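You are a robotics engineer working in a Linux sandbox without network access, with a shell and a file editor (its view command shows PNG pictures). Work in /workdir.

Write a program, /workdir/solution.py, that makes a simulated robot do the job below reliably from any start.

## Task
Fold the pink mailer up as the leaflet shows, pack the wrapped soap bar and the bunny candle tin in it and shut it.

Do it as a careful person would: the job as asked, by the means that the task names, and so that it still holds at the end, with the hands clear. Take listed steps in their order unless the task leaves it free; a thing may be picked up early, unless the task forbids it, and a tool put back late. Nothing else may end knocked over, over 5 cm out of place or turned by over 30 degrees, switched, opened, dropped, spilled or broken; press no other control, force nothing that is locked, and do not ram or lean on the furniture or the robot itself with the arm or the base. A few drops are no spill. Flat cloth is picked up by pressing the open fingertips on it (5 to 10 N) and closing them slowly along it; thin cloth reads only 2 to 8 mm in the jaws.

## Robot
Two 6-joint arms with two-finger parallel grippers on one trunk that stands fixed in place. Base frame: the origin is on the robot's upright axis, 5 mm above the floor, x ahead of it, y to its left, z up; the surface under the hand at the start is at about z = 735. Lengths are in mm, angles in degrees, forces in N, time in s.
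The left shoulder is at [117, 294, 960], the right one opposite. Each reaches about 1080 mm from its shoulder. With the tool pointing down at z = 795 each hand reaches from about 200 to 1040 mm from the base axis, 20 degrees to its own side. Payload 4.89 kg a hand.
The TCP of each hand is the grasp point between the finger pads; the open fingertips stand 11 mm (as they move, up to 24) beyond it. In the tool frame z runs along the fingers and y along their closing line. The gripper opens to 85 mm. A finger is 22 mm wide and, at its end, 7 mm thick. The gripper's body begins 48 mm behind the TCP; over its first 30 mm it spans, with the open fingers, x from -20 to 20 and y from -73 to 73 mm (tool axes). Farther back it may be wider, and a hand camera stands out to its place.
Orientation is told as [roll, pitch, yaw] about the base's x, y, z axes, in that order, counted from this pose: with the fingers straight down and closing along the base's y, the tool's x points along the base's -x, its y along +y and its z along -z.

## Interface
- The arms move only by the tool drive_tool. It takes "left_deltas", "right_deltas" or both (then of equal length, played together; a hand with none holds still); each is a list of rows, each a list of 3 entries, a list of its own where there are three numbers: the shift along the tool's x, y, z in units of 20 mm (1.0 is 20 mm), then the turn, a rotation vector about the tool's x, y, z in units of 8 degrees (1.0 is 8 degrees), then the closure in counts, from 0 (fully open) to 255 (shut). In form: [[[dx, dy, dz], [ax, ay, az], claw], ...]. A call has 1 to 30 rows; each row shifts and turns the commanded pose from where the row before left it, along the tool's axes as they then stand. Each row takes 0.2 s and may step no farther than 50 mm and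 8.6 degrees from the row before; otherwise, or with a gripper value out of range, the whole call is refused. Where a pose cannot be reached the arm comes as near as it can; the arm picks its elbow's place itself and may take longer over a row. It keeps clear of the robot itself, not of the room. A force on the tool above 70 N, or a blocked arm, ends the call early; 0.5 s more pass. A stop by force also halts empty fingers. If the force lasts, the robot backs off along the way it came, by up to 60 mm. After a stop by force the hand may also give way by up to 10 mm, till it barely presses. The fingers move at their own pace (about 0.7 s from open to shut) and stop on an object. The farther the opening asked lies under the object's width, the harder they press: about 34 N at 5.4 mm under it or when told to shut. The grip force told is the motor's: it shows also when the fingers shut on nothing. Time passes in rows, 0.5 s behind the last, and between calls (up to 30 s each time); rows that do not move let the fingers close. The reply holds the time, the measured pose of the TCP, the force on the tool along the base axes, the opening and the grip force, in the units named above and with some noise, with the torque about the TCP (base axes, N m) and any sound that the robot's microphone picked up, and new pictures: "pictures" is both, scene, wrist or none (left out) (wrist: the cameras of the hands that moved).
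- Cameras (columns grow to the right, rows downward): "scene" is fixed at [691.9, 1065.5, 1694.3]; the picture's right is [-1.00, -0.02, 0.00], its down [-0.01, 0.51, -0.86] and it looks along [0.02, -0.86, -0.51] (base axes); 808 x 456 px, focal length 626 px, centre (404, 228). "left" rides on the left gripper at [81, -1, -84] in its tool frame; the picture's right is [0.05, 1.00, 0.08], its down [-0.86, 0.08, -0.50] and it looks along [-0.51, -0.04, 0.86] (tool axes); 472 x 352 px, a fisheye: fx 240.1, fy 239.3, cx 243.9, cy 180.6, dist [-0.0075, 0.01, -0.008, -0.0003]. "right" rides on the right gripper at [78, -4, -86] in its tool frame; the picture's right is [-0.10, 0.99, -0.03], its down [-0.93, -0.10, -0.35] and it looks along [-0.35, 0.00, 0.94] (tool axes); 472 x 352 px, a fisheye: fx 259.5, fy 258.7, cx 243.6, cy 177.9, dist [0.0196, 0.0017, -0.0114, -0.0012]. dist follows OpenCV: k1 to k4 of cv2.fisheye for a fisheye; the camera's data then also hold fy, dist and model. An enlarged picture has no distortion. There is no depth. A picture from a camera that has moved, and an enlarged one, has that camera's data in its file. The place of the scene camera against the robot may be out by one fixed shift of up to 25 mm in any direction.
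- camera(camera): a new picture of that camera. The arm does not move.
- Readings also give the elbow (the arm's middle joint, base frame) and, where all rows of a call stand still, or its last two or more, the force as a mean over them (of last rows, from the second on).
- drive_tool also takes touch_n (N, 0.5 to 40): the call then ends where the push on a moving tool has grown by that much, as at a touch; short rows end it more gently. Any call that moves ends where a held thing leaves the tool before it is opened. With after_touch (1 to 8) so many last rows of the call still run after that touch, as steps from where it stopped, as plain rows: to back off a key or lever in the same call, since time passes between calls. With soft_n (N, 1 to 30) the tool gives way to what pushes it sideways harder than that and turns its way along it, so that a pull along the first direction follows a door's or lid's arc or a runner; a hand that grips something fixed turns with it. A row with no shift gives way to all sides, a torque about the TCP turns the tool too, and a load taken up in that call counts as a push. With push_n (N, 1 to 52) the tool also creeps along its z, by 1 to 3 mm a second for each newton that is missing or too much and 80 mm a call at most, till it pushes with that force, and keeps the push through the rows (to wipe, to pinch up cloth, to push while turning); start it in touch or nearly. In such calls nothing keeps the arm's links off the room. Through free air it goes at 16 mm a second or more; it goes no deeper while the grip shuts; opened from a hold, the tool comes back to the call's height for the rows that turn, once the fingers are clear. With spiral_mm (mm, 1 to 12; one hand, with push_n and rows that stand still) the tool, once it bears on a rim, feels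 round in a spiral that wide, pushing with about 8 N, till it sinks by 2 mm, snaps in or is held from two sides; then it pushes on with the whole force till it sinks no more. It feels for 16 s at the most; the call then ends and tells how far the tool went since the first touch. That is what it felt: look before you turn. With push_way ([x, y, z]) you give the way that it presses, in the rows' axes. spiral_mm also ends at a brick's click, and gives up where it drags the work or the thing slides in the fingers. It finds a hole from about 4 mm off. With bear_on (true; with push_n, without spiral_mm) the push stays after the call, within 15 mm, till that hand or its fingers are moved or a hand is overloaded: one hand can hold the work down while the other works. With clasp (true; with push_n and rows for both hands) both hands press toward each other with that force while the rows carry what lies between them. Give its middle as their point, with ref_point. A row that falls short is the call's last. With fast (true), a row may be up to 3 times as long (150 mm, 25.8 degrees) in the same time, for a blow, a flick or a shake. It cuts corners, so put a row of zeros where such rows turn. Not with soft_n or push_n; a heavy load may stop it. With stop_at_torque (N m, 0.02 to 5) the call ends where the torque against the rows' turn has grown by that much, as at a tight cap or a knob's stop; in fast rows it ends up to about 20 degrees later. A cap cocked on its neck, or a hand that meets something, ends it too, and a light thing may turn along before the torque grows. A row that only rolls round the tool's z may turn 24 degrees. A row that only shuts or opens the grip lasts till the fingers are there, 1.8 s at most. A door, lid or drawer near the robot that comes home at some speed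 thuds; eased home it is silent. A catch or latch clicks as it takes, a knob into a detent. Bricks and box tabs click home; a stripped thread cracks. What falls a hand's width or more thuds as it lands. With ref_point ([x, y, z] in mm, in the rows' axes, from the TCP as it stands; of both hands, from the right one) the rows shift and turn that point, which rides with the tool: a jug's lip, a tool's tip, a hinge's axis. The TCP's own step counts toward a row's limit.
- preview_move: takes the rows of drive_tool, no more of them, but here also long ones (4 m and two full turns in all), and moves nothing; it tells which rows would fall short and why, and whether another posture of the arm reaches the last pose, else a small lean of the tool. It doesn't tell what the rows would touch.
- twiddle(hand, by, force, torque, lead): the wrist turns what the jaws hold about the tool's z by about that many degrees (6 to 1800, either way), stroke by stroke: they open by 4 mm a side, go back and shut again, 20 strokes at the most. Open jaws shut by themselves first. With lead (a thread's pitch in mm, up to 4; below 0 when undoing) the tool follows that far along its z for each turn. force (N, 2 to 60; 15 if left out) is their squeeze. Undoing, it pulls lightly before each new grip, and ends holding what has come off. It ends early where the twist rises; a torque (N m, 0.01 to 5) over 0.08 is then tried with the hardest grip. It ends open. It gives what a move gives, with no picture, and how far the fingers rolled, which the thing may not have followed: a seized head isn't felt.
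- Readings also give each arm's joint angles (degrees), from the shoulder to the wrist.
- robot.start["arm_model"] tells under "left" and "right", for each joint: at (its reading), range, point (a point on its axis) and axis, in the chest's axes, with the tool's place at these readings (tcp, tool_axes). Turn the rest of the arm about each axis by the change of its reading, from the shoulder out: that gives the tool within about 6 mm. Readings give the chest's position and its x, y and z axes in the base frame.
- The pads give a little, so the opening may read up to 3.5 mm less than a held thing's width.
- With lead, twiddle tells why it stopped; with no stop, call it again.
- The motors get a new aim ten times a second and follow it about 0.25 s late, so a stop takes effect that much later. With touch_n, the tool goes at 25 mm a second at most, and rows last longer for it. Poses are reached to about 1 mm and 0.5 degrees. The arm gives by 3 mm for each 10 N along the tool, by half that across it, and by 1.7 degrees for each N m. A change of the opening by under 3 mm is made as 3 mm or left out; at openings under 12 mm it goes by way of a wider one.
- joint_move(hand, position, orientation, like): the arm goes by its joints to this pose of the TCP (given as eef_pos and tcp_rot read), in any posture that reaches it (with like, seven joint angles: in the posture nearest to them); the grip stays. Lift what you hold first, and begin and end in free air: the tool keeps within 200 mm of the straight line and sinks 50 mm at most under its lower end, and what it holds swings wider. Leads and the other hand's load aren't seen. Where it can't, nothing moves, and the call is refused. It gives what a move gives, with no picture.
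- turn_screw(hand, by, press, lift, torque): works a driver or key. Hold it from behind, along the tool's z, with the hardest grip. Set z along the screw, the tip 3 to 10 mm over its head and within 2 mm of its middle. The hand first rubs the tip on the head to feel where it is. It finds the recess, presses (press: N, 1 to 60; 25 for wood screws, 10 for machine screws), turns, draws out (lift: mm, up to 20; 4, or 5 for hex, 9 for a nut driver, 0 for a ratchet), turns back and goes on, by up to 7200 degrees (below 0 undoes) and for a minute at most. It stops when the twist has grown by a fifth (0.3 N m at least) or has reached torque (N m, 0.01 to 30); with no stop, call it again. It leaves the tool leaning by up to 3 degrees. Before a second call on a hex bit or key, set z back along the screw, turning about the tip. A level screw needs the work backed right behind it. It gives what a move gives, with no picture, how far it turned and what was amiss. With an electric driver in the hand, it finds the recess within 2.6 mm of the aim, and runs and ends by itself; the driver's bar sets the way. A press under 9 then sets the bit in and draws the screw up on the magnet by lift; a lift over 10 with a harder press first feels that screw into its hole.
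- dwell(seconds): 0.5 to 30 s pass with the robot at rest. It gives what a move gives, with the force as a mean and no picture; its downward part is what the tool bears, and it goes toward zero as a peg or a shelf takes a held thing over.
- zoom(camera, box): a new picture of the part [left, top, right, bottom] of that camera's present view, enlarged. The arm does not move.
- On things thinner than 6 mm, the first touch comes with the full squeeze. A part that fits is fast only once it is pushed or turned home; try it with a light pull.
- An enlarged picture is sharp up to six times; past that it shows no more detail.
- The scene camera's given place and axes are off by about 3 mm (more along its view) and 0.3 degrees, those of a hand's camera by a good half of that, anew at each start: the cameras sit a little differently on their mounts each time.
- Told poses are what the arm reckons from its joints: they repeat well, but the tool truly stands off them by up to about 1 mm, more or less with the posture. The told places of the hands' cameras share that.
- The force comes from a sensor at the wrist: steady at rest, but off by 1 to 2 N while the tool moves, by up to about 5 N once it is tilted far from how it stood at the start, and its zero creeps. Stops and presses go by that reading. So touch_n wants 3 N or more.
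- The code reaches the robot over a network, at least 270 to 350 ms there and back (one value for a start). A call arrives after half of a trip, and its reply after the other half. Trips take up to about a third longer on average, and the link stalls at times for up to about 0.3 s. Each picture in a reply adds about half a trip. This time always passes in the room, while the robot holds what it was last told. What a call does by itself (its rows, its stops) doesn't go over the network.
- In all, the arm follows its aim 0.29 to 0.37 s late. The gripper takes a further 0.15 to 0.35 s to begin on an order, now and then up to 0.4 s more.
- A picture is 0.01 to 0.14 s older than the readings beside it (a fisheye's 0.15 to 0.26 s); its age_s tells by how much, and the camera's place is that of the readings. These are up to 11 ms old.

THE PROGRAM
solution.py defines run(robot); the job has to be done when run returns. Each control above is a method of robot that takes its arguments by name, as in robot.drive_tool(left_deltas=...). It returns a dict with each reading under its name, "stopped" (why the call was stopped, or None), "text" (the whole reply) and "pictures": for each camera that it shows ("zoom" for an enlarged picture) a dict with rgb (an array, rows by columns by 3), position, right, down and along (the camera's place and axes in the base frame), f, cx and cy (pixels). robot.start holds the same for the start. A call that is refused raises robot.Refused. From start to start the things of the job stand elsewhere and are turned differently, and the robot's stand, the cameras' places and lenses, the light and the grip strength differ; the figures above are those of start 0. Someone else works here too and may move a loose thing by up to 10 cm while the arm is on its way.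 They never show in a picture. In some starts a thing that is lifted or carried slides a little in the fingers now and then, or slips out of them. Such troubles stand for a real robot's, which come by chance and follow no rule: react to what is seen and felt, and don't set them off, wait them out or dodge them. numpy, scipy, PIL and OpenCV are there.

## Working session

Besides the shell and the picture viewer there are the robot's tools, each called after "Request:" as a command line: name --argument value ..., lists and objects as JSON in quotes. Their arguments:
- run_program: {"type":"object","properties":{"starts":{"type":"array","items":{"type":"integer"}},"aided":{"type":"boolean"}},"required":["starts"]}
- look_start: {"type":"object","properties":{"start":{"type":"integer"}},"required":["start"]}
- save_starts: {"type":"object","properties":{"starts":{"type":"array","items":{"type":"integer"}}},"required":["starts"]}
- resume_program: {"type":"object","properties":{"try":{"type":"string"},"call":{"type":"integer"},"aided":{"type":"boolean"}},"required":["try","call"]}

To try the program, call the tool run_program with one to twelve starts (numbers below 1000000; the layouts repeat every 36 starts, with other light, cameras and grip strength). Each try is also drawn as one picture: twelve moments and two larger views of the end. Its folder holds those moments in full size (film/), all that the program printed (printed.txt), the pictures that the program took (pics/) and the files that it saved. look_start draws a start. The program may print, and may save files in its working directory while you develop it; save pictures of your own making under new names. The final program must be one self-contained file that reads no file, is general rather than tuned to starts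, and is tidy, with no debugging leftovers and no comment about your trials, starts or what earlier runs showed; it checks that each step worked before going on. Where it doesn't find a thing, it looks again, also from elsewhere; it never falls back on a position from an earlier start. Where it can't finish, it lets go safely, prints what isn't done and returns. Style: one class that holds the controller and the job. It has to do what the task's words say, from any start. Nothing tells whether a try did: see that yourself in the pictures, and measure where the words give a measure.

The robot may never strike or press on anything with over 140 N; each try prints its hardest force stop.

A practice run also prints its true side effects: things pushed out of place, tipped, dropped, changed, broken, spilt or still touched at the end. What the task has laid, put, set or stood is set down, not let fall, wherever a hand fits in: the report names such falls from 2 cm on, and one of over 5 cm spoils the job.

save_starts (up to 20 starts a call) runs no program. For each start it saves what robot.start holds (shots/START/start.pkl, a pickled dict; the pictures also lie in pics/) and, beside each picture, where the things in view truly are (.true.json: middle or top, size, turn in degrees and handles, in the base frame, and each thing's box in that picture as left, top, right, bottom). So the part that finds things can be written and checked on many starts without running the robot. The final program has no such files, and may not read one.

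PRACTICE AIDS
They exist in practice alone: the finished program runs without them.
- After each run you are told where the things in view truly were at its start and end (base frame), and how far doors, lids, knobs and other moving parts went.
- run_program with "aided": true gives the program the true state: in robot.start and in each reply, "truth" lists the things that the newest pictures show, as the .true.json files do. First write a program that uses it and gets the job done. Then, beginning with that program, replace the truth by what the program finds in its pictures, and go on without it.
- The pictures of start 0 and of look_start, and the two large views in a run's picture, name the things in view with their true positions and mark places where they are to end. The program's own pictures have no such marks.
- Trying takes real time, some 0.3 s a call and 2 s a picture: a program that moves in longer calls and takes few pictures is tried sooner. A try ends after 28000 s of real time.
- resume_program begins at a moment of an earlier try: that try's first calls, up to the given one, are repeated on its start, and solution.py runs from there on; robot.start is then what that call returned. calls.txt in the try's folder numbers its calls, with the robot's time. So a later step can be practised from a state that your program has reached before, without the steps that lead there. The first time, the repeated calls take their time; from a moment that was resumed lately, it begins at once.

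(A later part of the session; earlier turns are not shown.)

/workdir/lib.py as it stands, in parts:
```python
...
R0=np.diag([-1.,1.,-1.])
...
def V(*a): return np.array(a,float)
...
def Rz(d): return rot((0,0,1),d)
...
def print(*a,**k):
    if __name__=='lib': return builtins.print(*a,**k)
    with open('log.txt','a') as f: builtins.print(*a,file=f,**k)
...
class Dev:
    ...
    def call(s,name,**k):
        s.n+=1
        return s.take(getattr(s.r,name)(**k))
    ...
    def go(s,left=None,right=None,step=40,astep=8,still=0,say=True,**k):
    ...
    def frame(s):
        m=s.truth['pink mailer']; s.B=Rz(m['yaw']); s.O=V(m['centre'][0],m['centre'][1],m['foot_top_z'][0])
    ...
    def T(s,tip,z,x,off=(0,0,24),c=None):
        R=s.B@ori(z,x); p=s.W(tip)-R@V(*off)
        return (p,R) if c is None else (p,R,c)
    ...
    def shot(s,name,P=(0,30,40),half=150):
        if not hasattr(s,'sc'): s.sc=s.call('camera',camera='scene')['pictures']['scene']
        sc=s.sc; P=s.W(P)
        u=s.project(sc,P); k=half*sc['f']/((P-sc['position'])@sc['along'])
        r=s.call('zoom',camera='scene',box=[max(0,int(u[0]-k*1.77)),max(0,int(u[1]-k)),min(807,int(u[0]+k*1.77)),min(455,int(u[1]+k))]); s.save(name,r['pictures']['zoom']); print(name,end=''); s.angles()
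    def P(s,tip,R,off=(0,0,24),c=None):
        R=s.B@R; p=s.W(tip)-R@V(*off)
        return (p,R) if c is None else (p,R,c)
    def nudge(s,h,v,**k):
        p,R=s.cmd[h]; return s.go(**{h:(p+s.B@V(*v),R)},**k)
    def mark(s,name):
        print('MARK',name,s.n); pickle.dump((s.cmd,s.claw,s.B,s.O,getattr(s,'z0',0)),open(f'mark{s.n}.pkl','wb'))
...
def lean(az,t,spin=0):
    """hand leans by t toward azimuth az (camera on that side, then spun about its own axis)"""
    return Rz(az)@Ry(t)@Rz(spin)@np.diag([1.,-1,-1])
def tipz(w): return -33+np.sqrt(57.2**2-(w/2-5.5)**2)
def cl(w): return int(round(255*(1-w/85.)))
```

View /workdir/v/leaf.png

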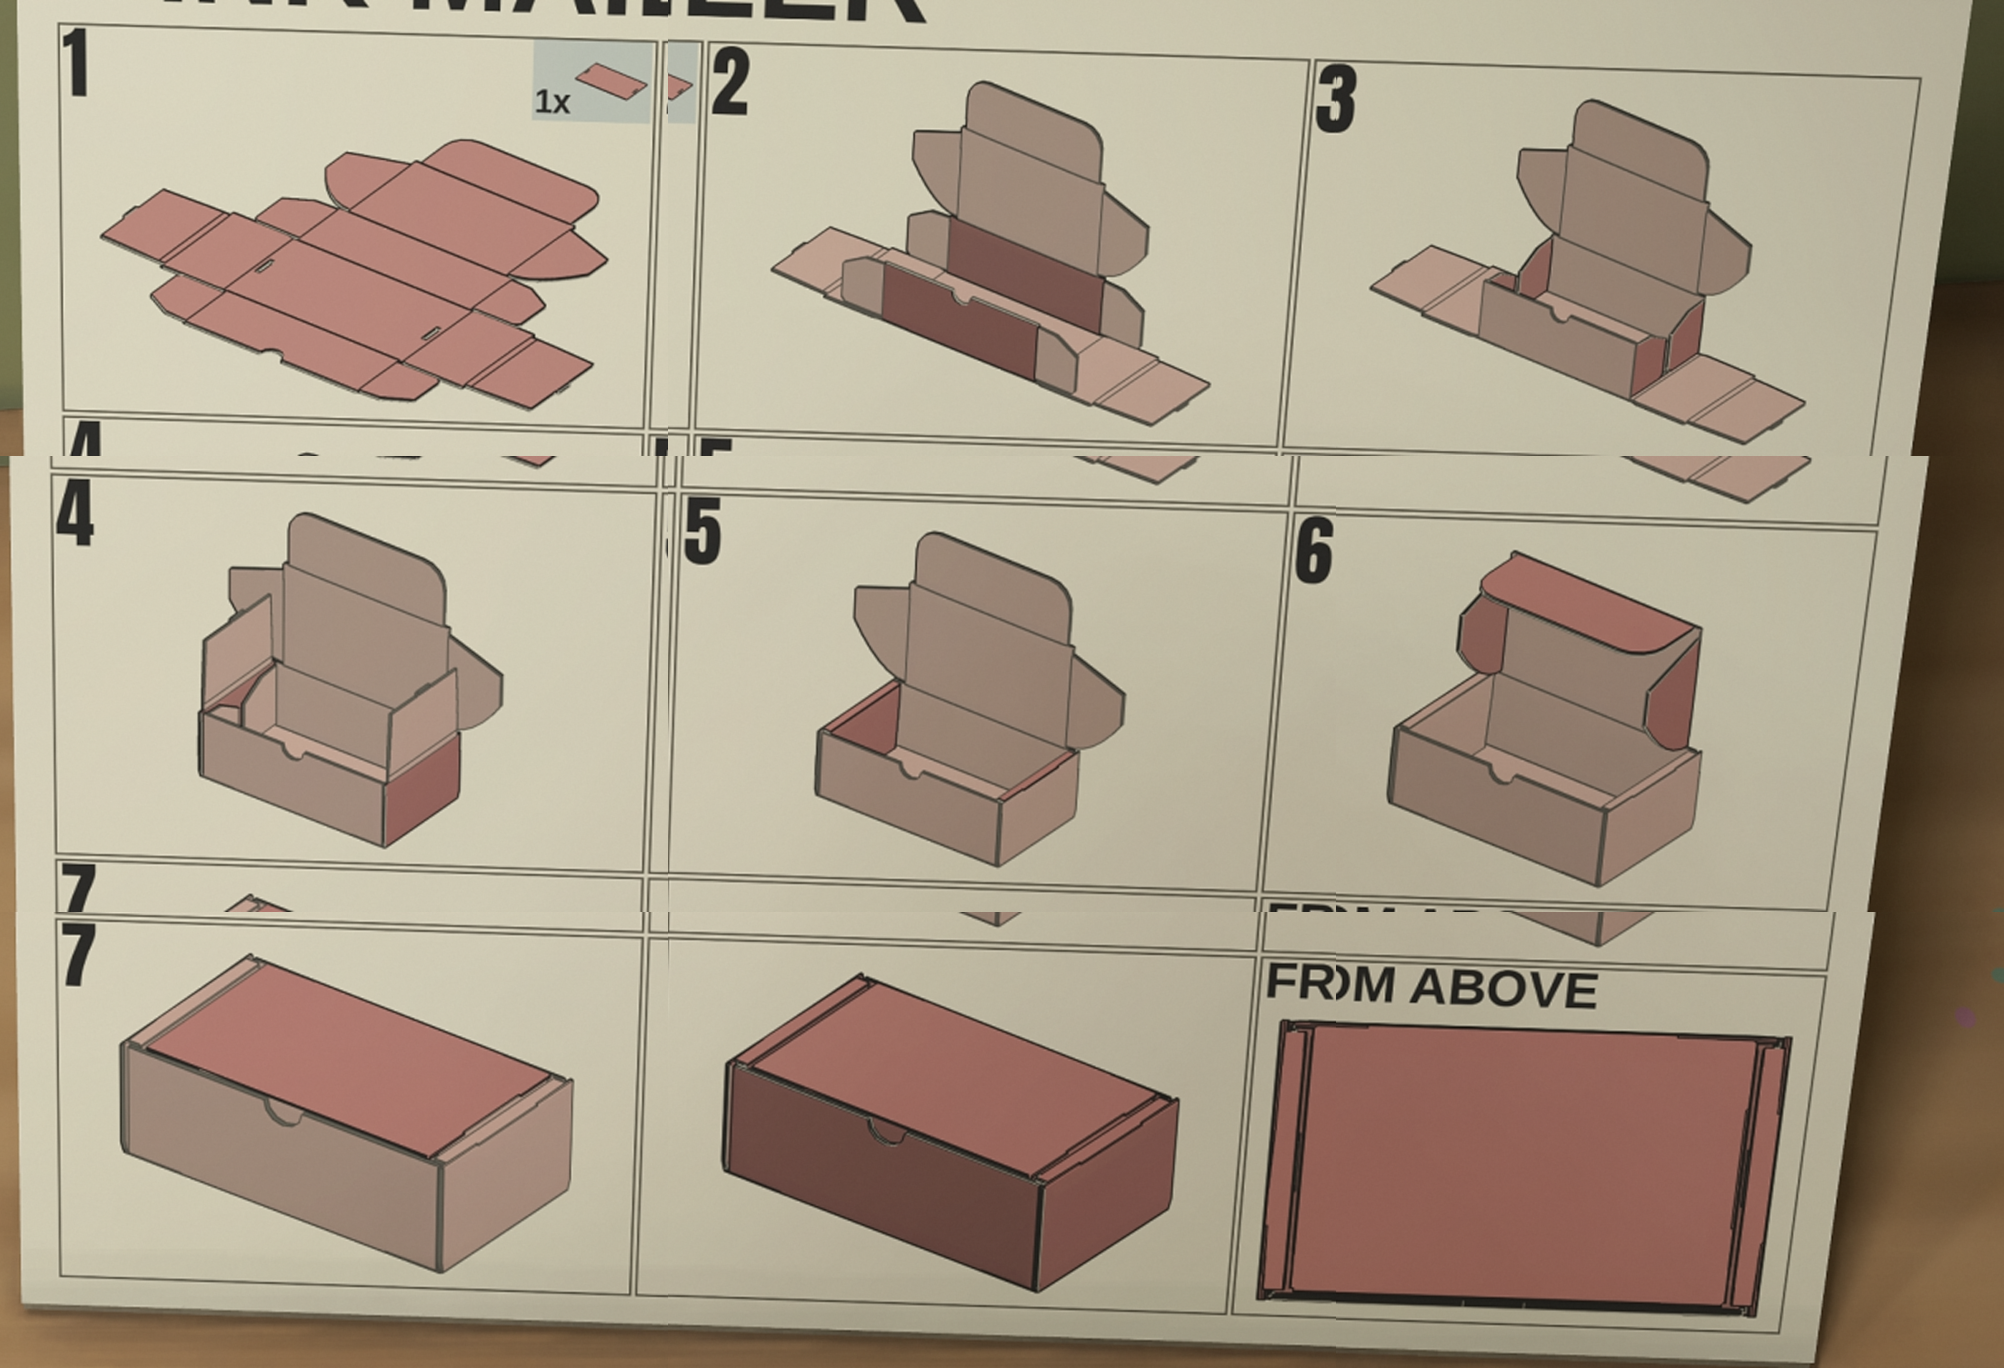

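Request:
run_program --starts '[4]' --aided true

```text
start 4: the program crashed; ended at 38 s after 15 calls; force stops 0; side effects: gift mailer is still touched; picture: runs/013_start4/film.png
truly, at the start (base frame, mm): pink mailer middle [591.0, 77.0, 732.0], turned -81.0 degrees; wrapped soap bar middle [876.0, -35.0, 742.0], turned -132.0 degrees; pink mailer inside top [595.0, 78.0, 734.0], turned -81.0 degrees; bunny candle tin middle [723.0, 304.0, 740.0], turned 104.0 degrees; pink mailer left inner wall middle [560.0, 268.0, 732.0], turned to -0.0 degrees (shut 90.0, open 0.0); pink mailer left wall top middle [565.0, 235.0, 732.0], turned to -0.0 degrees (shut 90.0, open 0.0); pink mailer left outer wall middle [571.0, 200.0, 732.0], turned to -0.0 degrees (shut 90.0, open 0.0); pink mailer right inner wall middle [622.0, -114.0, 732.0], turned to -0.0 degrees (shut 90.0, open 0.0); pink mailer right wall top middle [616.0, -81.0, 732.0], turned to -0.0 degrees (shut 90.0, open 0.0); pink mailer right front ear middle [528.0, -47.0, 732.0], turned to -0.0 degrees (shut 90.0, open 0.0); pink mailer left back ear middle [653.0, 201.0, 732.0], turned to 0.0 degrees (shut 90.0, open 0.0); pink mailer right outer wall middle [611.0, -46.0, 732.0], turned to -0.0 degrees (shut 90.0, open 0.0); pink mailer left front ear middle [492.0, 175.0, 732.0], turned to -0.0 degrees (shut 90.0, open 0.0); pink mailer left lid wing middle [736.0, 207.0, 732.0], turned to 0.0 degrees (shut 90.0, open 0.0); striped carousel roof middle [556.0, 483.0, 753.0], turned -97.0 degrees; pink mailer right back ear middle [689.0, -21.0, 732.0], turned to 0.0 degrees (shut 90.0, open 0.0)
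truly, at the end (base frame, mm): pink mailer middle [591.0, 77.0, 732.0], turned -81.0 degrees; wrapped soap bar middle [876.0, -35.0, 742.0], turned -132.0 degrees; pink mailer inside top [595.0, 78.0, 734.0], turned -81.0 degrees; bunny candle tin middle [723.0, 304.0, 740.0], turned 104.0 degrees; pink mailer front wall middle [509.0, 64.0, 732.0], turned to 0.1 degrees (shut 90.0, open 0.0); pink mailer back wall middle [673.0, 90.0, 732.0], turned to 0.0 degrees (shut 90.0, open 0.0); pink mailer tuck flap middle [830.0, 116.0, 732.0], turned to 0.0 degrees (shut 90.0, open 0.0); pink mailer left outer wall middle [571.0, 200.0, 732.0], turned to 0.0 degrees (shut 90.0, open 0.0); pink mailer right outer wall middle [611.0, -47.0, 732.0], turned to 0.0 degrees (shut 90.0, open 0.0); pink mailer left front ear middle [492.0, 175.0, 732.0], turned to 0.0 degrees (shut 90.0, open 0.0); pink mailer left back ear middle [653.0, 201.0, 732.0], turned to 0.0 degrees (shut 90.0, open 0.0); pink mailer right front ear middle [528.0, -47.0, 732.0], turned to 0.0 degrees (shut 90.0, open 0.0); pink mailer right back ear middle [689.0, -21.0, 732.0], turned to 0.0 degrees (shut 90.0, open 0.0); pink mailer right lid wing middle [770.0, 0.0, 732.0], turned to 0.0 degrees (shut 90.0, open 0.0); pink mailer lid middle [753.0, 103.0, 732.0], turned to -0.0 degrees (shut 90.0, open 0.0); pink mailer left wall top middle [565.0, 235.0, 732.0], turned to -0.0 degrees (shut 90.0, open 0.0)
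truly, parts that move: pink mailer left inner wall turns from 90 (shut) to 0 (open) degrees: -0 at the start, -0 to -0 on the way, -0 at the end; pink mailer left wall top turns from 90 (shut) to 0 (open) degrees: -0 at the start, -0 to -0 on the way, -0 at the end; pink mailer left outer wall turns from 90 (shut) to 0 (open) degrees: -0 at the start, -0 to -0 on the way, 0 at the end; pink mailer right inner wall turns from 90 (shut) to 0 (open) degrees: -0 at the start, -0 to -0 on the way, 0 at the end; pink mailer right wall top turns from 90 (shut) to 0 (open) degrees: -0 at the start, -0 to -0 on the way, 0 at the end; pink mailer right front ear turns from 90 (shut) to 0 (open) degrees: -0 at the start, -0 to -0 on the way, 0 at the end; pink mailer left back ear turns from 90 (shut) to 0 (open) degrees: 0 at the start, 0 to 0 on the way, 0 at the end; pink mailer right outer wall turns from 90 (shut) to 0 (open) degrees: -0 at the start, -0 to -0 on the way, 0 at the end
Traceback (most recent call last):
  File "solution.py", line 162, in run
    d.go(right=[d.P((200,100,80),lean(0,0)),d.P((40,278,60),R,off)])
    ~~~~^^^^^^^^^^^^^^^^^^^^^^^^^^^^^^^^^^^^^^^^^^^^^^^^^^^^^^^^^^^^
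  File "solution.py", line 89, in go
    if r['stopped']=='SHORT': raise Exception('short')
                              ^^^^^^^^^^^^^^^^^^^^^^^^
Exception: short
```

```bash
cd /workdir; ./L
```

```text
#1 t1 r err [ 0.4  0.  -0.4] F [-0.  -0.2  0.1] op 0.0    @[0. 0. 1.] y-81 t0
#3 t6 l err [0.2 0.5 2.6] F [-1.2 -2.2  8.2] op 70.8    @[0. 0. 1.] y-81 t0
#4 t8 l err [0.3 1.  2.7] F [0.2 1.5 6.9] op 70.5    @[0. 0. 1.] y-81 t0
#5 t10 l err [-1.1  1.3  2.6] F [-3.7  0.6  7.9] op 70.8    @[-77.  21.   1.] y-81 t0
#6 t11 l err [-0.4  0.2 -0.8] F [0.3 0.4 0.2] op 70.5    @[-77.  21.   1.] y-81 t0
[591.  77. 731.]
#8 t17 l err [-0.2  0.1 12.9] F [-1.7 -6.9 30.9] op 0.0    @[0. 0. 1.] y-81 t0
#9 t18 l err [ 0.3  2.4 12.9] F [-0.2 -1.  29.6] op 0.0    @[0. 0. 1.] y-81 t0
MARK held 9
#11 t24 r err [0.  0.3 2.8] F [ 1.7 -1.7  5.9] op 0.0    @[0. 0. 1.] y-81 t0
#12 t26 r err [ 0.1 -4.8  0.5] F [  1.5 -16.5   5.6] op 0.0    @[0. 0. 1.] y-81 t0
edge 63.032557940699945 -0.1807282798686174
#13 t30 r err [ 0.4  0.9 -0.5] F [ 0.2 -0.  -0.4] op 0.0    @[0. 0. 1.] y-81 t0
#14 t32 r err [0.1 0.8 0.3] F [-0.  -0.1  0.1] op 0.0    @[0. 0. 1.] y-81 t0
#15 t38 r err [  8.7 -11.7   0.8] F [ 1.3 -0.6  0.3] op 0.0 SHORT right hand out of reach, approached as far as the arm can: row 24 (row 24: joint 3 at its end (1 is at the shoulder); short by 15.0 mm and 5.0 degrees)  @[0. 0. 1.] y-81 t0
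    ~~~~^^^^^^^^^^^^^^^^^^^^^^^^^^^^^^^^^^^^^^^^^^^^^^^^^^^^^^^^^^^^
  File "solution.py", line 89, in go
    if r['stopped']=='SHORT': raise Exception('short')
                              ^^^^^^^^^^^^^^^^^^^^^^^^
Exception: short
```

View /workdir/runs/013_start4/film.png

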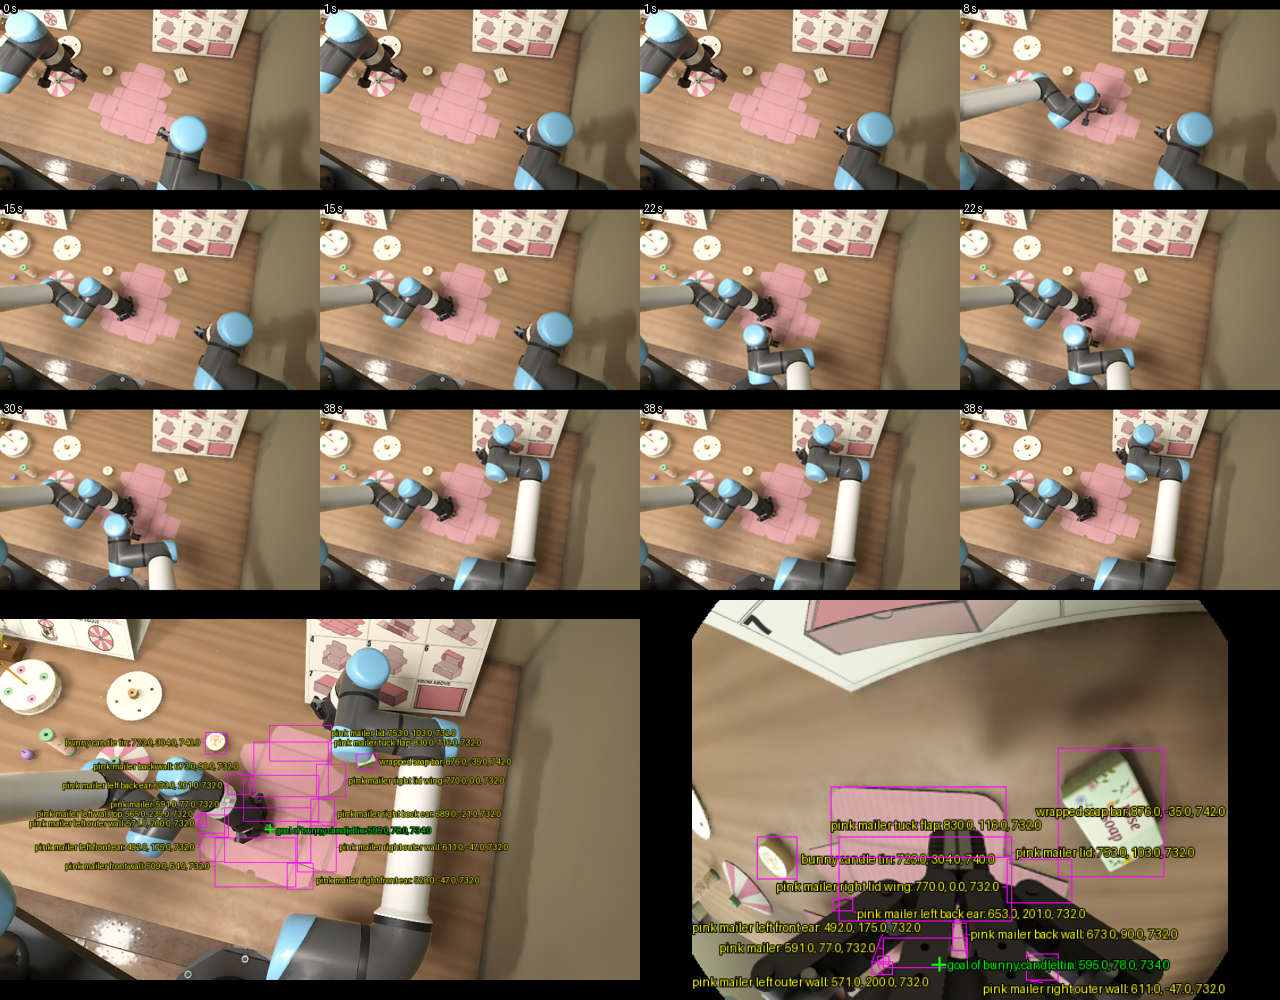

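```bash
cd /workdir; cat > e5.py <<'E'
def press(d,h,tip,R,off,c,f=30):
    tip=V(*tip)
    d.go(**{h:[d.P(tip+V(0,0,40),R,off,c),d.P(tip+V(0,0,6),R,off,c)]},still=2)
    d.go(**{h:d.P(tip-V(0,0,0.42*f),R,off,c)},step=5,still=2)
    F=d.B.T@d.F(h); d.nudge(h,(F[0]*0.35,F[1]*0.35,0),still=2)
def run(robot):
    d=Dev(robot); d.frame()
    Rh=lean(-90,0); oh=(0,0,tipz(70))
    d.go(right=(V(600,-250,1000),R0,255),pictures='scene')
    print('open 25N on card')
    press(d,'left',(0,20,2.8),Rh,oh,cl(70),25)
    for i in range(5): d.nudge('left',(0,-4,0),still=2)
    d.nudge('left',(0,0,0),still=10)
    d.nudge('left',(0,0,30)); d.frame()
    print('on table')
    press(d,'left',(-60,-140,0),Rh,oh,cl(70),25)
    for i in range(4): d.nudge('left',(0,-4,0),still=2)
    d.nudge('left',(0,0,0),still=10)
    d.nudge('left',(0,0,30)); d.frame()
    press(d,'left',(0,0,2.8),lean(180,30),(11,0,24),255,32)
    d.mark('held')
    R=lean(-90,0); off=(-11,0,24); h='right'
    hinge=V(22,-51.5,0); out=V(0,-1,0); up=V(0,0,1); L=62.8
    d.go(**{h:[d.P(hinge+out*(L+7)+up*40,R,off,255),d.P(hinge+out*(L+7)+up*5,R,off)]},still=2)
    d.go(**{h:d.P(hinge+out*(L+7)-up*3,R,off)},step=4,still=2); z0=d.tip(h,off)[2]
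    d.go(**{h:[d.P(hinge+out*(L+7)+up*(z0-0.3),R,off),d.P(hinge+out*(L-5)+up*(z0-0.3),R,off)]},step=4,still=2)
    for i in range(14):
        d.nudge(h,(0,0,0.5),still=2); print('     tip',np.round(d.tip(h,off),2).tolist())
    d.nudge(h,(0,-20,30)); d.nudge('left',(0,0,30))
E
./mk e5.py; cat runs/011_start4/log.txt | head -20 | cut -c1-200
```

```text
#3 t107 l err [-0.1 -0.1  6.8] F [-2.6 -6.5 36.6] op 0.0    @[0. 0. 1.] y-81 t0
#4 t109 r err [-0.1 -3.   0.1] F [ 1.3 -7.8  3. ] op 0.0    @[0. 0. 1.] y-81 t0
#5 t112 r err [-0.1 -5.2 -1.5] F [  1.2 -13.6  -0.2] op 0.0   fw=7.3 @[0. 0. 1.] y-81 t0
#6 t114 r err [-0.2 -6.5 -2.2] F [  0.9 -18.3   0.1] op 0.0   fw=11.8 @[0. 0. 1.] y-81 t0
#7 t116 r err [-0.2 -7.7 -1.5] F [  2.2 -21.1   1.6] op 0.0   fw=17.6 @[0. 0. 1.] y-81 t0
#8 t118 r err [ 0.1 -7.5 -0.4] F [  2.1 -21.2   4.4] op 0.0   fw=23.7 @[0. 0. 1.] y-81 t0
#9 t120 r err [-0.2 -7.6  0.6] F [  3.3 -24.1   8. ] op 0.0   fw=29.6 @[0.2 1.  1. ] y-81 t0
#10 t122 r err [ 0.1 -7.   2.4] F [  4.  -22.9  11.5] op 0.0   fw=36.7 @[0.2 1.  1. ] y-81 t0
#11 t125 r err [-0.2 -5.7  5. ] F [  3.9 -19.5  15.6] op 0.0   fw=47.9 @[0.2 1.  1. ] y-81 t0
a50   fw=47.9 @[0.2 1.  1. ] y-81 t0
#14 t128 r err [-0.1 -1.2  0.7] F [ 1.5 -6.5  2.7] op 0.0   fw=45.1 @[0.2 1.  1. ] y-81 t0
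#15 t130 r err [0.2 0.1 0.1] F [0.4 0.  0.1] op 0.0   fw=22.2 @[0.2 1.  1. ] y-81 t0
r50   fw=22.2 @[0.2 1.  1. ] y-81 t0
   fw=22.2 @[0.2 1.  1. ] y-81 t0
#18 t143 r err [-0.3 -0.2  0. ] F [ 0.4 -0.2  0.5] op 0.0   fw=22.2 @[0.2 1.  1. ] y-81 t0
#19 t148 r err [-0.3 -0.5 -1.4] F [-0.2 -3.5 -1. ] op 0.0   fw=67.3 @[0.2 1.  1. ] y-81 t0
p70   fw=67.3 @[0.2 1.  1. ] y-81 t0
#21 t152 r err [-0.2 -0.6  0.2] F [ 0.1 -4.4  0.2] op 0.0   fw=87.4 @[0.2 1.  1. ] y-81 t0
p90   fw=87.4 @[0.2 1.  1. ] y-81 t0
#23 t156 r err [-0.6  0.4  0.2] F [ 1.  -0.3  0.1] op 0.0   fw=46.2 @[0.2 1.  1. ] y-81 t0
```

Request:
run_program --starts '[4]' --aided true

```text
start 4: the program ran to its end; ended at 79 s after 42 calls; force stops 0; side effects: the hand isn't clear of gift mailer; picture: runs/014_start4/film.png
truly, at the start (base frame, mm): pink mailer middle [591.0, 77.0, 732.0], turned -81.0 degrees; wrapped soap bar middle [876.0, -35.0, 742.0], turned -132.0 degrees; pink mailer inside top [595.0, 78.0, 734.0], turned -81.0 degrees; bunny candle tin middle [723.0, 304.0, 740.0], turned 104.0 degrees; pink mailer left inner wall middle [560.0, 268.0, 732.0], turned to -0.0 degrees (shut 90.0, open 0.0); pink mailer left wall top middle [565.0, 235.0, 732.0], turned to -0.0 degrees (shut 90.0, open 0.0); pink mailer left outer wall middle [571.0, 200.0, 732.0], turned to -0.0 degrees (shut 90.0, open 0.0); pink mailer right inner wall middle [622.0, -114.0, 732.0], turned to -0.0 degrees (shut 90.0, open 0.0); pink mailer right wall top middle [616.0, -81.0, 732.0], turned to -0.0 degrees (shut 90.0, open 0.0); pink mailer right front ear middle [528.0, -47.0, 732.0], turned to -0.0 degrees (shut 90.0, open 0.0); pink mailer left back ear middle [653.0, 201.0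, 732.0], turned to 0.0 degrees (shut 90.0, open 0.0); pink mailer right outer wall middle [611.0, -46.0, 732.0], turned to -0.0 degrees (shut 90.0, open 0.0); pink mailer left front ear middle [492.0, 175.0, 732.0], turned to -0.0 degrees (shut 90.0, open 0.0); pink mailer left lid wing middle [736.0, 207.0, 732.0], turned to 0.0 degrees (shut 90.0, open 0.0); striped carousel roof middle [556.0, 483.0, 753.0], turned -97.0 degrees; pink mailer right back ear middle [689.0, -21.0, 732.0], turned to 0.0 degrees (shut 90.0, open 0.0)
truly, at the end (base frame, mm): pink mailer middle [591.0, 77.0, 732.0], turned -81.0 degrees; wrapped soap bar middle [876.0, -35.0, 742.0], turned -132.0 degrees; pink mailer inside top [595.0, 77.0, 734.0], turned -81.0 degrees; bunny candle tin middle [723.0, 304.0, 740.0], turned 104.0 degrees; pink mailer front wall middle [509.0, 63.0, 733.0], turned to 0.9 degrees (shut 90.0, open 0.0); pink mailer back wall middle [673.0, 90.0, 732.0], turned to 0.0 degrees (shut 90.0, open 0.0); pink mailer right front ear middle [528.0, -47.0, 733.0], turned to 0.0 degrees (shut 90.0, open 0.0); pink mailer left outer wall middle [570.0, 200.0, 732.0], turned to 0.0 degrees (shut 90.0, open 0.0); pink mailer right outer wall middle [611.0, -47.0, 732.0], turned to 0.0 degrees (shut 90.0, open 0.0); pink mailer left front ear middle [492.0, 175.0, 733.0], turned to 0.0 degrees (shut 90.0, open 0.0); pink mailer left back ear middle [653.0, 201.0, 732.0], turned to 0.0 degrees (shut 90.0, open 0.0); pink mailer right back ear middle [689.0, -21.0, 732.0], turned to 0.0 degrees (shut 90.0, open 0.0); pink mailer left wall top middle [565.0, 235.0, 732.0], turned to -0.0 degrees (shut 90.0, open 0.0); pink mailer right wall top middle [616.0, -81.0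, 732.0], turned to -0.0 degrees (shut 90.0, open 0.0); pink mailer lid middle [753.0, 103.0, 732.0], turned to -0.0 degrees (shut 90.0, open 0.0); pink mailer left inner wall middle [559.0, 268.0, 732.0], turned to -0.0 degrees (shut 90.0, open 0.0)
truly, parts that move: pink mailer left inner wall turns from 90 (shut) to 0 (open) degrees: -0 at the start, -0 to -0 on the way, -0 at the end; pink mailer left wall top turns from 90 (shut) to 0 (open) degrees: -0 at the start, -0 to -0 on the way, -0 at the end; pink mailer left outer wall turns from 90 (shut) to 0 (open) degrees: -0 at the start, -0 to -0 on the way, 0 at the end; pink mailer right inner wall turns from 90 (shut) to 0 (open) degrees: -0 at the start, -0 to -0 on the way, -0 at the end; pink mailer right wall top turns from 90 (shut) to 0 (open) degrees: -0 at the start, -0 to -0 on the way, -0 at the end; pink mailer right front ear turns from 90 (shut) to 0 (open) degrees: -0 at the start, -0 to -0 on the way, 0 at the end; pink mailer left back ear turns from 90 (shut) to 0 (open) degrees: 0 at the start, 0 to 0 on the way, 0 at the end; pink mailer right outer wall turns from 90 (shut) to 0 (open) degrees: -0 at the start, -0 to -0 on the way, 0 at the end
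```

```bash
cd /workdir; ./L
```

```text
#1 t1 r err [ 0.2 -0.  -0.6] F [0.1 0.1 0.6] op 0.0    @[0. 0. 1.] y-81 t0
open 25N on card
#2 t5 l err [-0.   0.2 -0.4] F [ 0.3 -0.7  0.7] op 70.5    @[0. 0. 1.] y-81 t0
#3 t7 l err [ 0.7  0.  10.1] F [-2.6 -5.2 22.8] op 71.9    @[0. 0. 1.] y-81 t0
#4 t9 l err [ 1.1  1.8 10. ] F [-0.7 -1.1 23. ] op 71.6    @[0. 0. 1.] y-81 t0
#5 t10 l err [ 0.7  5.7 10.1] F [-0.6  9.6 20.8] op 71.6    @[0. 0. 1.] y-81 t0
#6 t12 l err [0.8 5.5 9.8] F [-0.5  9.9 19.6] op 71.6    @[-0.2 -1.   1. ] y-81 t0
#7 t14 l err [0.7 5.9 9.4] F [-0.2  9.7 19.9] op 71.6    @[-0.2 -1.   1. ] y-81 t0
#8 t15 l err [1.1 5.4 9.1] F [ 0.2  9.3 18.7] op 71.9    @[-0.2 -1.   1. ] y-81 t0
#9 t17 l err [0.9 5.6 8.9] F [-0.4  8.  16.7] op 71.9    @[-0.2 -1.   1. ] y-81 t0
#10 t20 l err [0.9 5.6 8.9] F [-0.4  7.8 16.7] op 71.9    @[-0.2 -1.   1. ] y-81 t0
#11 t21 l err [-0.  -0.3 -1.2] F [ 0.2  0.1 -0.2] op 70.5 stopped in row 1 (left hand): the held thing left the tool; the commanded pose is now the measured one   @[-0.2 -1.   1. ] y-81 t0
on table
#12 t24 l err [ 0.  -0.2  0.1] F [ 0.4 -0.6  0.3] op 70.5    @[0. 0. 1.] y-81 t0
#13 t26 l err [ 1.5 -0.5 10.2] F [-0.  -6.5 33.4] op 71.6    @[0. 0. 1.] y-81 t0
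#14 t28 l err [ 1.3  1.7 10.5] F [ 0.2 -1.1 26.9] op 70.5    @[0. 0. 1.] y-81 t0
#15 t30 l err [ 1.5  5.6 10.6] F [-0.1  9.8 24.9] op 70.5    @[0. 0. 1.] y-81 t0
#16 t31 l err [ 1.4  7.  10.3] F [-0.4 14.2 25.6] op 70.5    @[0. 0. 1.] y-81 t0
#17 t33 l err [ 1.4  5.2 10.7] F [ 0.5 -2.2  4.1] op 69.3 stopped in row 3 (left hand): the held thing left the tool; the commanded pose is now the measured one   @[0. 0. 1.] y-81 t0
#18 t35 l err [0.2 2.  0.5] F [-0.1  1.8  3.8] op 68.7    @[0. 0. 1.] y-81 t0
#19 t38 l err [0.3 2.  0.5] F [-0.   1.7  3.8] op 68.7    @[0. 0. 1.] y-81 t0
#20 t39 l err [-0.4  0.7 -0.8] F [-0.1  0.  -0.5] op 68.7    @[0. 0. 1.] y-81 t0
#21 t43 l err [-0.3  0.5 -0.2] F [ 0.5 -0.3 -1. ] op 0.0    @[0. 0. 1.] y-81 t0
#22 t45 l err [-0.3  0.6 13. ] F [-2.  -7.8 31. ] op 0.0    @[0. 0. 1.] y-81 t0
#23 t47 l err [ 0.4  3.3 13. ] F [ 0.  -1.6 30.3] op 0.0    @[0. 0. 1.] y-81 t0
MARK held 23
#24 t50 r err [-0.4 -1.3 -0.1] F [0.3 0.2 0.6] op 0.0    @[0. 0. 1.] y-81 t0
#25 t52 r err [-0.3 -0.7  2.5] F [ 1.3 -0.1  7.6] op 0.0    @[0. 0. 1.] y-81 t0
#26 t54 r err [-0.7 -4.4  0.4] F [ -0.8 -12.    4.8] op 0.0    @[0. 0. 1.] y-81 t0
#27 t56 r err [-0.7 -4.3 -0.1] F [ -0.8 -11.8   4.9] op 0.0    @[0. 0. 1.] y-81 t0
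     tip [21.2, -113.77, -0.5]
#28 t58 r err [-0.7 -4.3 -0.6] F [ -1.1 -11.6   2.2] op 0.0    @[0. 0. 1.] y-81 t0
     tip [21.2, -113.77, -0.5]
#29 t59 r err [-0.7 -4.2 -1.1] F [ -1.1 -11.7   2.6] op 0.0    @[0. 0. 1.] y-81 t0
     tip [21.21, -113.67, -0.5]
#30 t61 r err [-0.7 -4.2 -1.6] F [ -1.8 -11.1  -0.1] op 0.0    @[0. 0. 1.] y-81 t0
     tip [21.21, -113.72, -0.51]
#31 t62 r err [-0.6 -4.1 -2.1] F [ -1.5 -11.1   0.2] op 0.0    @[0. 0. 1.] y-81 t0
     tip [21.33, -113.63, -0.51]
#32 t64 r err [-0.4 -4.2 -1.7] F [ -1.4 -10.4  -0.2] op 0.0   fw=0.9 @[0. 0. 1.] y-81 t0
     tip [21.51, -113.76, 0.39]
#33 t66 r err [-0.4 -4.1 -2.2] F [ -1.2 -10.8   0. ] op 0.0   fw=0.9 @[0. 0. 1.] y-81 t0
     tip [21.52, -113.66, 0.39]
#34 t67 r err [-0.6 -4.1 -1.8] F [ 0.6 -9.5 -0.2] op 0.0   fw=1.6 @[0. 0. 1.] y-81 t0
     tip [21.39, -113.63, 1.29]
#35 t69 r err [-0.7 -4.1 -2.3] F [ 0.7 -9.8 -0.6] op 0.0   fw=1.6 @[0. 0. 1.] y-81 t0
     tip [21.29, -113.62, 1.29]
#36 t70 r err [-0.7 -3.9 -2.3] F [ 0.9 -9.7 -0.7] op 0.0   fw=2.2 @[0.2 1.  1. ] y-81 t0
     tip [21.32, -113.42, 1.79]
#37 t72 r err [-0.6 -3.8 -2. ] F [ 1.  -9.6 -0.6] op 0.0   fw=2.8 @[0.2 1.  1. ] y-81 t0
     tip [21.34, -113.32, 2.59]
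#38 t74 r err [-0.8 -3.9 -1.8] F [-0.2 -7.3 -1.1] op 0.0   fw=3.5 @[0.2 1.  1. ] y-81 t0
     tip [21.21, -113.42, 3.32]
#39 t75 r err [-0.7 -3.9 -2.3] F [-0.1 -7.6 -1. ] op 0.0   fw=3.5 @[0.2 1.  1. ] y-81 t0
     tip [21.32, -113.33, 3.32]
#40 t77 r err [-0.5 -3.8 -2.1] F [-0.  -7.3 -0.9] op 0.0   fw=4.1 @[0.2 1.  1. ] y-81 t0
     tip [21.43, -113.25, 4.02]
#41 t78 r err [-0.1 -0.8 -0.1] F [ 0.4 -0.2  0.2] op 0.0   fw=0.9 @[0.2 1.  1. ] y-81 t0
#42 t79 l err [ 0.2  1.  -0.6] F [ 0.4  0.3 -1.9] op 0.0   fw=0.9 @[0.2 1.  1. ] y-81 t0
```

```bash
cd /workdir
python3 - <<'E'
import json,glob,numpy as np
for s in range(36):
    T={}
    for f in glob.glob(f'shots/{s}/pics/*.true.json'):
        for t in json.load(open(f))['things']: T[t['name']]=t
    m=T.get('pink mailer')
    if not m: print(s,'none',list(T)[:5]); continue
    c=np.array(m['centre'][:2]); a=np.radians(m['yaw']); B=np.array([[np.cos(a),-np.sin(a)],[np.sin(a),np.cos(a)]])
    f=lambda n:(T[n]['centre'][:2] if n in T else None)
    oth=[(round(np.linalg.norm(np.array(t['centre'][:2])-c)),t['name'][:14],t['centre'][:2]) for n,t in T.items() if 'mailer' not in n and 'soap' not in n and 'bunny' not in n]
    print(s,c,m['yaw'],'dL %d dR %d'%(np.linalg.norm(c-(60,420)),np.linalg.norm(c-(60,-420))),'soap',f('wrapped soap bar'),'tin',f('bunny candle tin'),min(oth) if oth else '')
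E
```

```text
0 [ 690. -296.] 119.0 dL 953 dR 642 soap [683.0, -604.0] tin [845.0, -77.0] (569, 'flowered carou', [816.0, 259.0])
1 [829. 301.] 153.0 dL 778 dR 1054 soap [982.0, -15.0] tin [762.0, 530.0] (393, 'striped carous', [591.0, 614.0])
2 [ 640. -140.] 109.0 dL 806 dR 644 soap [744.0, 88.0] tin [709.0, -437.0] 
3 [719. -62.] -94.0 dL 816 dR 749 soap [952.0, -210.0] tin [868.0, 325.0] (510, 'striped carous', [600.0, 434.0])
4 [591.  77.] -81.0 dL 632 dR 727 soap [876.0, -35.0] tin [723.0, 304.0] (408, 'striped carous', [556.0, 483.0])
5 [ 613. -254.] -18.0 dL 871 dR 577 soap [658.0, 157.0] tin [596.0, -501.0] (551, 'striped carous', [634.0, 297.0])
6 [ 611. -351.] -37.0 dL 947 dR 555 soap [779.0, 8.0] tin [527.0, -532.0] (648, 'striped carous', [679.0, 293.0])
7 [ 807. -132.] -179.0 dL 928 dR 800 soap [817.0, -552.0] tin [796.0, 68.0] (357, 'striped carous', [756.0, 221.0])
8 [691. -68.] -45.0 dL 797 dR 722 soap [870.0, -388.0] tin [856.0, 205.0] (426, 'striped carous', [718.0, 357.0])
9 [738. -14.] -67.0 dL 805 dR 790 soap [981.0, -129.0] tin [646.0, 287.0] (495, 'striped carous', [631.0, 469.0])
10 [ 671. -469.] 63.0 dL 1078 dR 612 soap [712.0, -106.0] tin [809.0, -690.0] (563, 'striped carous', [811.0, 76.0])
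11 [ 705. -100.] 100.0 dL 828 dR 720 soap [952.0, -275.0] tin [913.0, -36.0] (509, 'striped carous', [664.0, 407.0])
12 [721. -72.] -155.0 dL 824 dR 747 soap [572.0, 195.0] tin [955.0, -301.0] (490, 'striped carous', [678.0, 416.0])
13 [ 628. -134.] 165.0 dL 793 dR 635 soap [855.0, -447.0] tin [868.0, 148.0] 
14 [798.  41.] 157.0 dL 829 dR 870 soap [725.0, -272.0] tin [786.0, 203.0] (489, 'striped carous', [630.0, 500.0])
15 [595.  21.] 49.0 dL 667 dR 693 soap [799.0, -287.0] tin [625.0, 276.0] (444, 'striped carous', [557.0, 463.0])
16 [671.  16.] 60.0 dL 732 dR 750 soap [844.0, -187.0] tin [920.0, -96.0] 
17 [752. -99.] 16.0 dL 865 dR 762 soap [865.0, -448.0] tin [1039.0, 91.0] 
18 [ 699. -204.] 120.0 dL 893 dR 674 soap [740.0, -633.0] tin [890.0, -57.0] (571, 'flowered carou', [813.0, 355.0])
19 [ 640. -447.] 58.0 dL 1043 dR 580 soap [705.0, -681.0] tin [691.0, -198.0] (609, 'striped carous', [775.0, 147.0])
20 [ 762. -168.] 37.0 dL 915 dR 745 soap [827.0, 42.0] tin [796.0, -508.0] (415, 'striped carous', [758.0, 247.0])
21 [ 803. -181.] 26.0 dL 955 dR 780 soap [921.0, -378.0] tin [913.0, 230.0] (722, 'flowered carou', [664.0, 528.0])
22 [782. -11.] 36.0 dL 840 dR 829 soap [958.0, -259.0] tin [837.0, 240.0] 
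23 [ 769. -299.] 108.0 dL 1009 dR 719 soap [731.0, -16.0] tin [698.0, -532.0] (590, 'striped carous', [727.0, 290.0])
24 [ 767. -218.] 64.0 dL 952 dR 735 soap [892.0, 27.0] tin [874.0, -503.0] 
25 [727.  15.] -88.0 dL 780 dR 796 soap [894.0, -317.0] tin [934.0, 290.0] (506, 'striped carous', [694.0, 520.0])
26 [ 681. -260.] 52.0 dL 920 dR 641 soap [807.0, -452.0] tin [665.0, 42.0] 
27 [ 702. -160.] -44.0 dL 865 dR 692 soap [824.0, -506.0] tin [757.0, 185.0] 
28 [ 571. -227.] -137.0 dL 824 dR 546 soap [788.0, 13.0] tin [508.0, -506.0] 
29 [ 504. -307.] -158.0 dL 851 dR 458 soap [804.0, -122.0] tin [394.0, -602.0] (437, 'striped carous', [646.0, 106.0])
30 [ 688. -288.] 128.0 dL 946 dR 641 soap [738.0, -579.0] tin [682.0, 16.0] 
31 [ 825. -307.] 26.0 dL 1055 dR 773 soap [754.0, 50.0] tin [914.0, -518.0] (608, 'striped carous', [806.0, 301.0])
32 [ 664. -231.] 159.0 dL 888 dR 632 soap [806.0, -467.0] tin [820.0, 131.0] (575, 'striped carous', [650.0, 344.0])
33 [746. -65.] 168.0 dL 840 dR 772 soap [891.0, -262.0] tin [929.0, 200.0] (474, 'striped carous', [731.0, 409.0])
34 [ 607. -237.] 58.0 dL 854 dR 576 soap [875.0, -582.0] tin [904.0, 144.0] 
35 [720.   4.] 156.0 dL 780 dR 784 soap [906.0, -356.0] tin [690.0, 260.0] (385, 'striped carous', [654.0, 383.0])
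```

View /workdir/v/ov0.png

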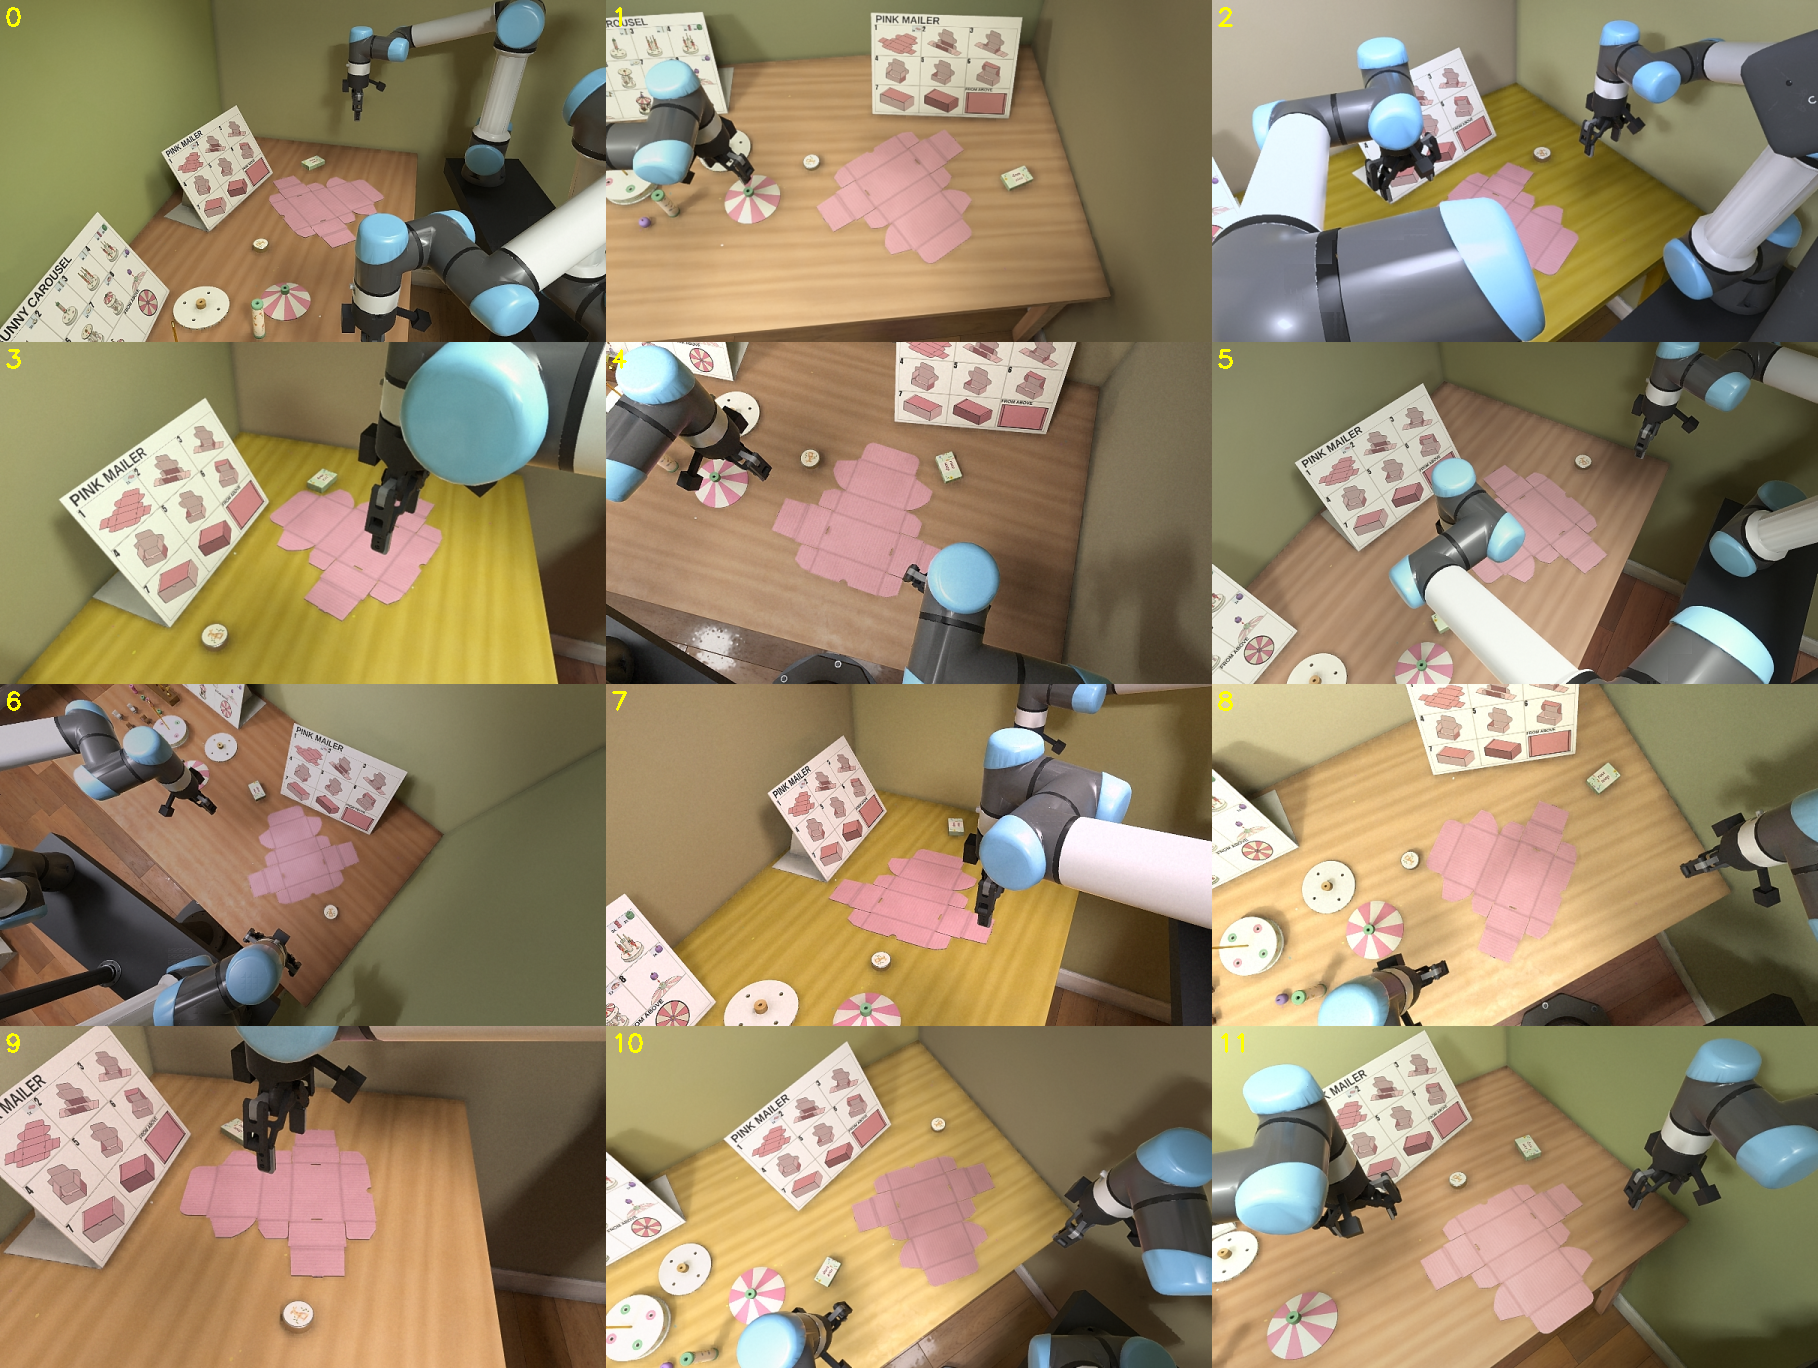

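```bash
cd /workdir; cat > e6.py <<'E'
def run(robot):
    d=Dev(robot); d.frame(); h='right'
    R=lean(0,0); w=34; off=(-11,0,tipz(w))
    d.go(right=[d.P((232,0,60),R,off,cl(w)),d.P((232,0,6),R,off)],pictures='scene')
    d.go(right=d.P((232,0,-2),R,off),step=4,still=2); print(d.tip(h,off))
    d.go(right=d.P((219,0,-1.5),R,off),step=4,still=2); print(d.tip(h,off))
    d.shot('t0',(224,0,0),40)
    d.go(right=d.P((219,0,-0.5),R,off,cl(5)),still=5); print(d.tip(h,off))
    d.shot('t1',(224,0,0),40)
    d.call('camera',camera='scene')
    d.nudge(h,(20,0,0),step=5)
    p,Q=d.cmd[h]; d.go(right=(p,Rz(-15)@Q),astep=2)
    d.nudge(h,(0,-20,0),step=5)
    d.nudge(h,(0,0,15),step=5)
    d.nudge(h,(0,0,15),step=5)
    d.shot('t2',(150,0,0),150)
    d.nudge(h,(0,0,-30),step=5)
    p,Q=d.cmd[h]; d.go(right=(p,Q,cl(40)),still=3); d.nudge(h,(0,0,60),pictures='scene'); d.frame()
    print('slot probe')
    R=lean(0,45); off=(11,0,24)
    for x in (75,86.8,93.2):
        d.go(right=[d.P((x,0,30),R,off,255),d.P((x,0,8),R,off)],say=0)
        d.go(right=d.P((x,0,-3),R,off),step=4,still=2); print(x,np.round(d.tip(h,off),2).tolist())
        d.nudge(h,(0,0,20),say=0)
E
./mk e6.py
```

```text
(no output)
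```

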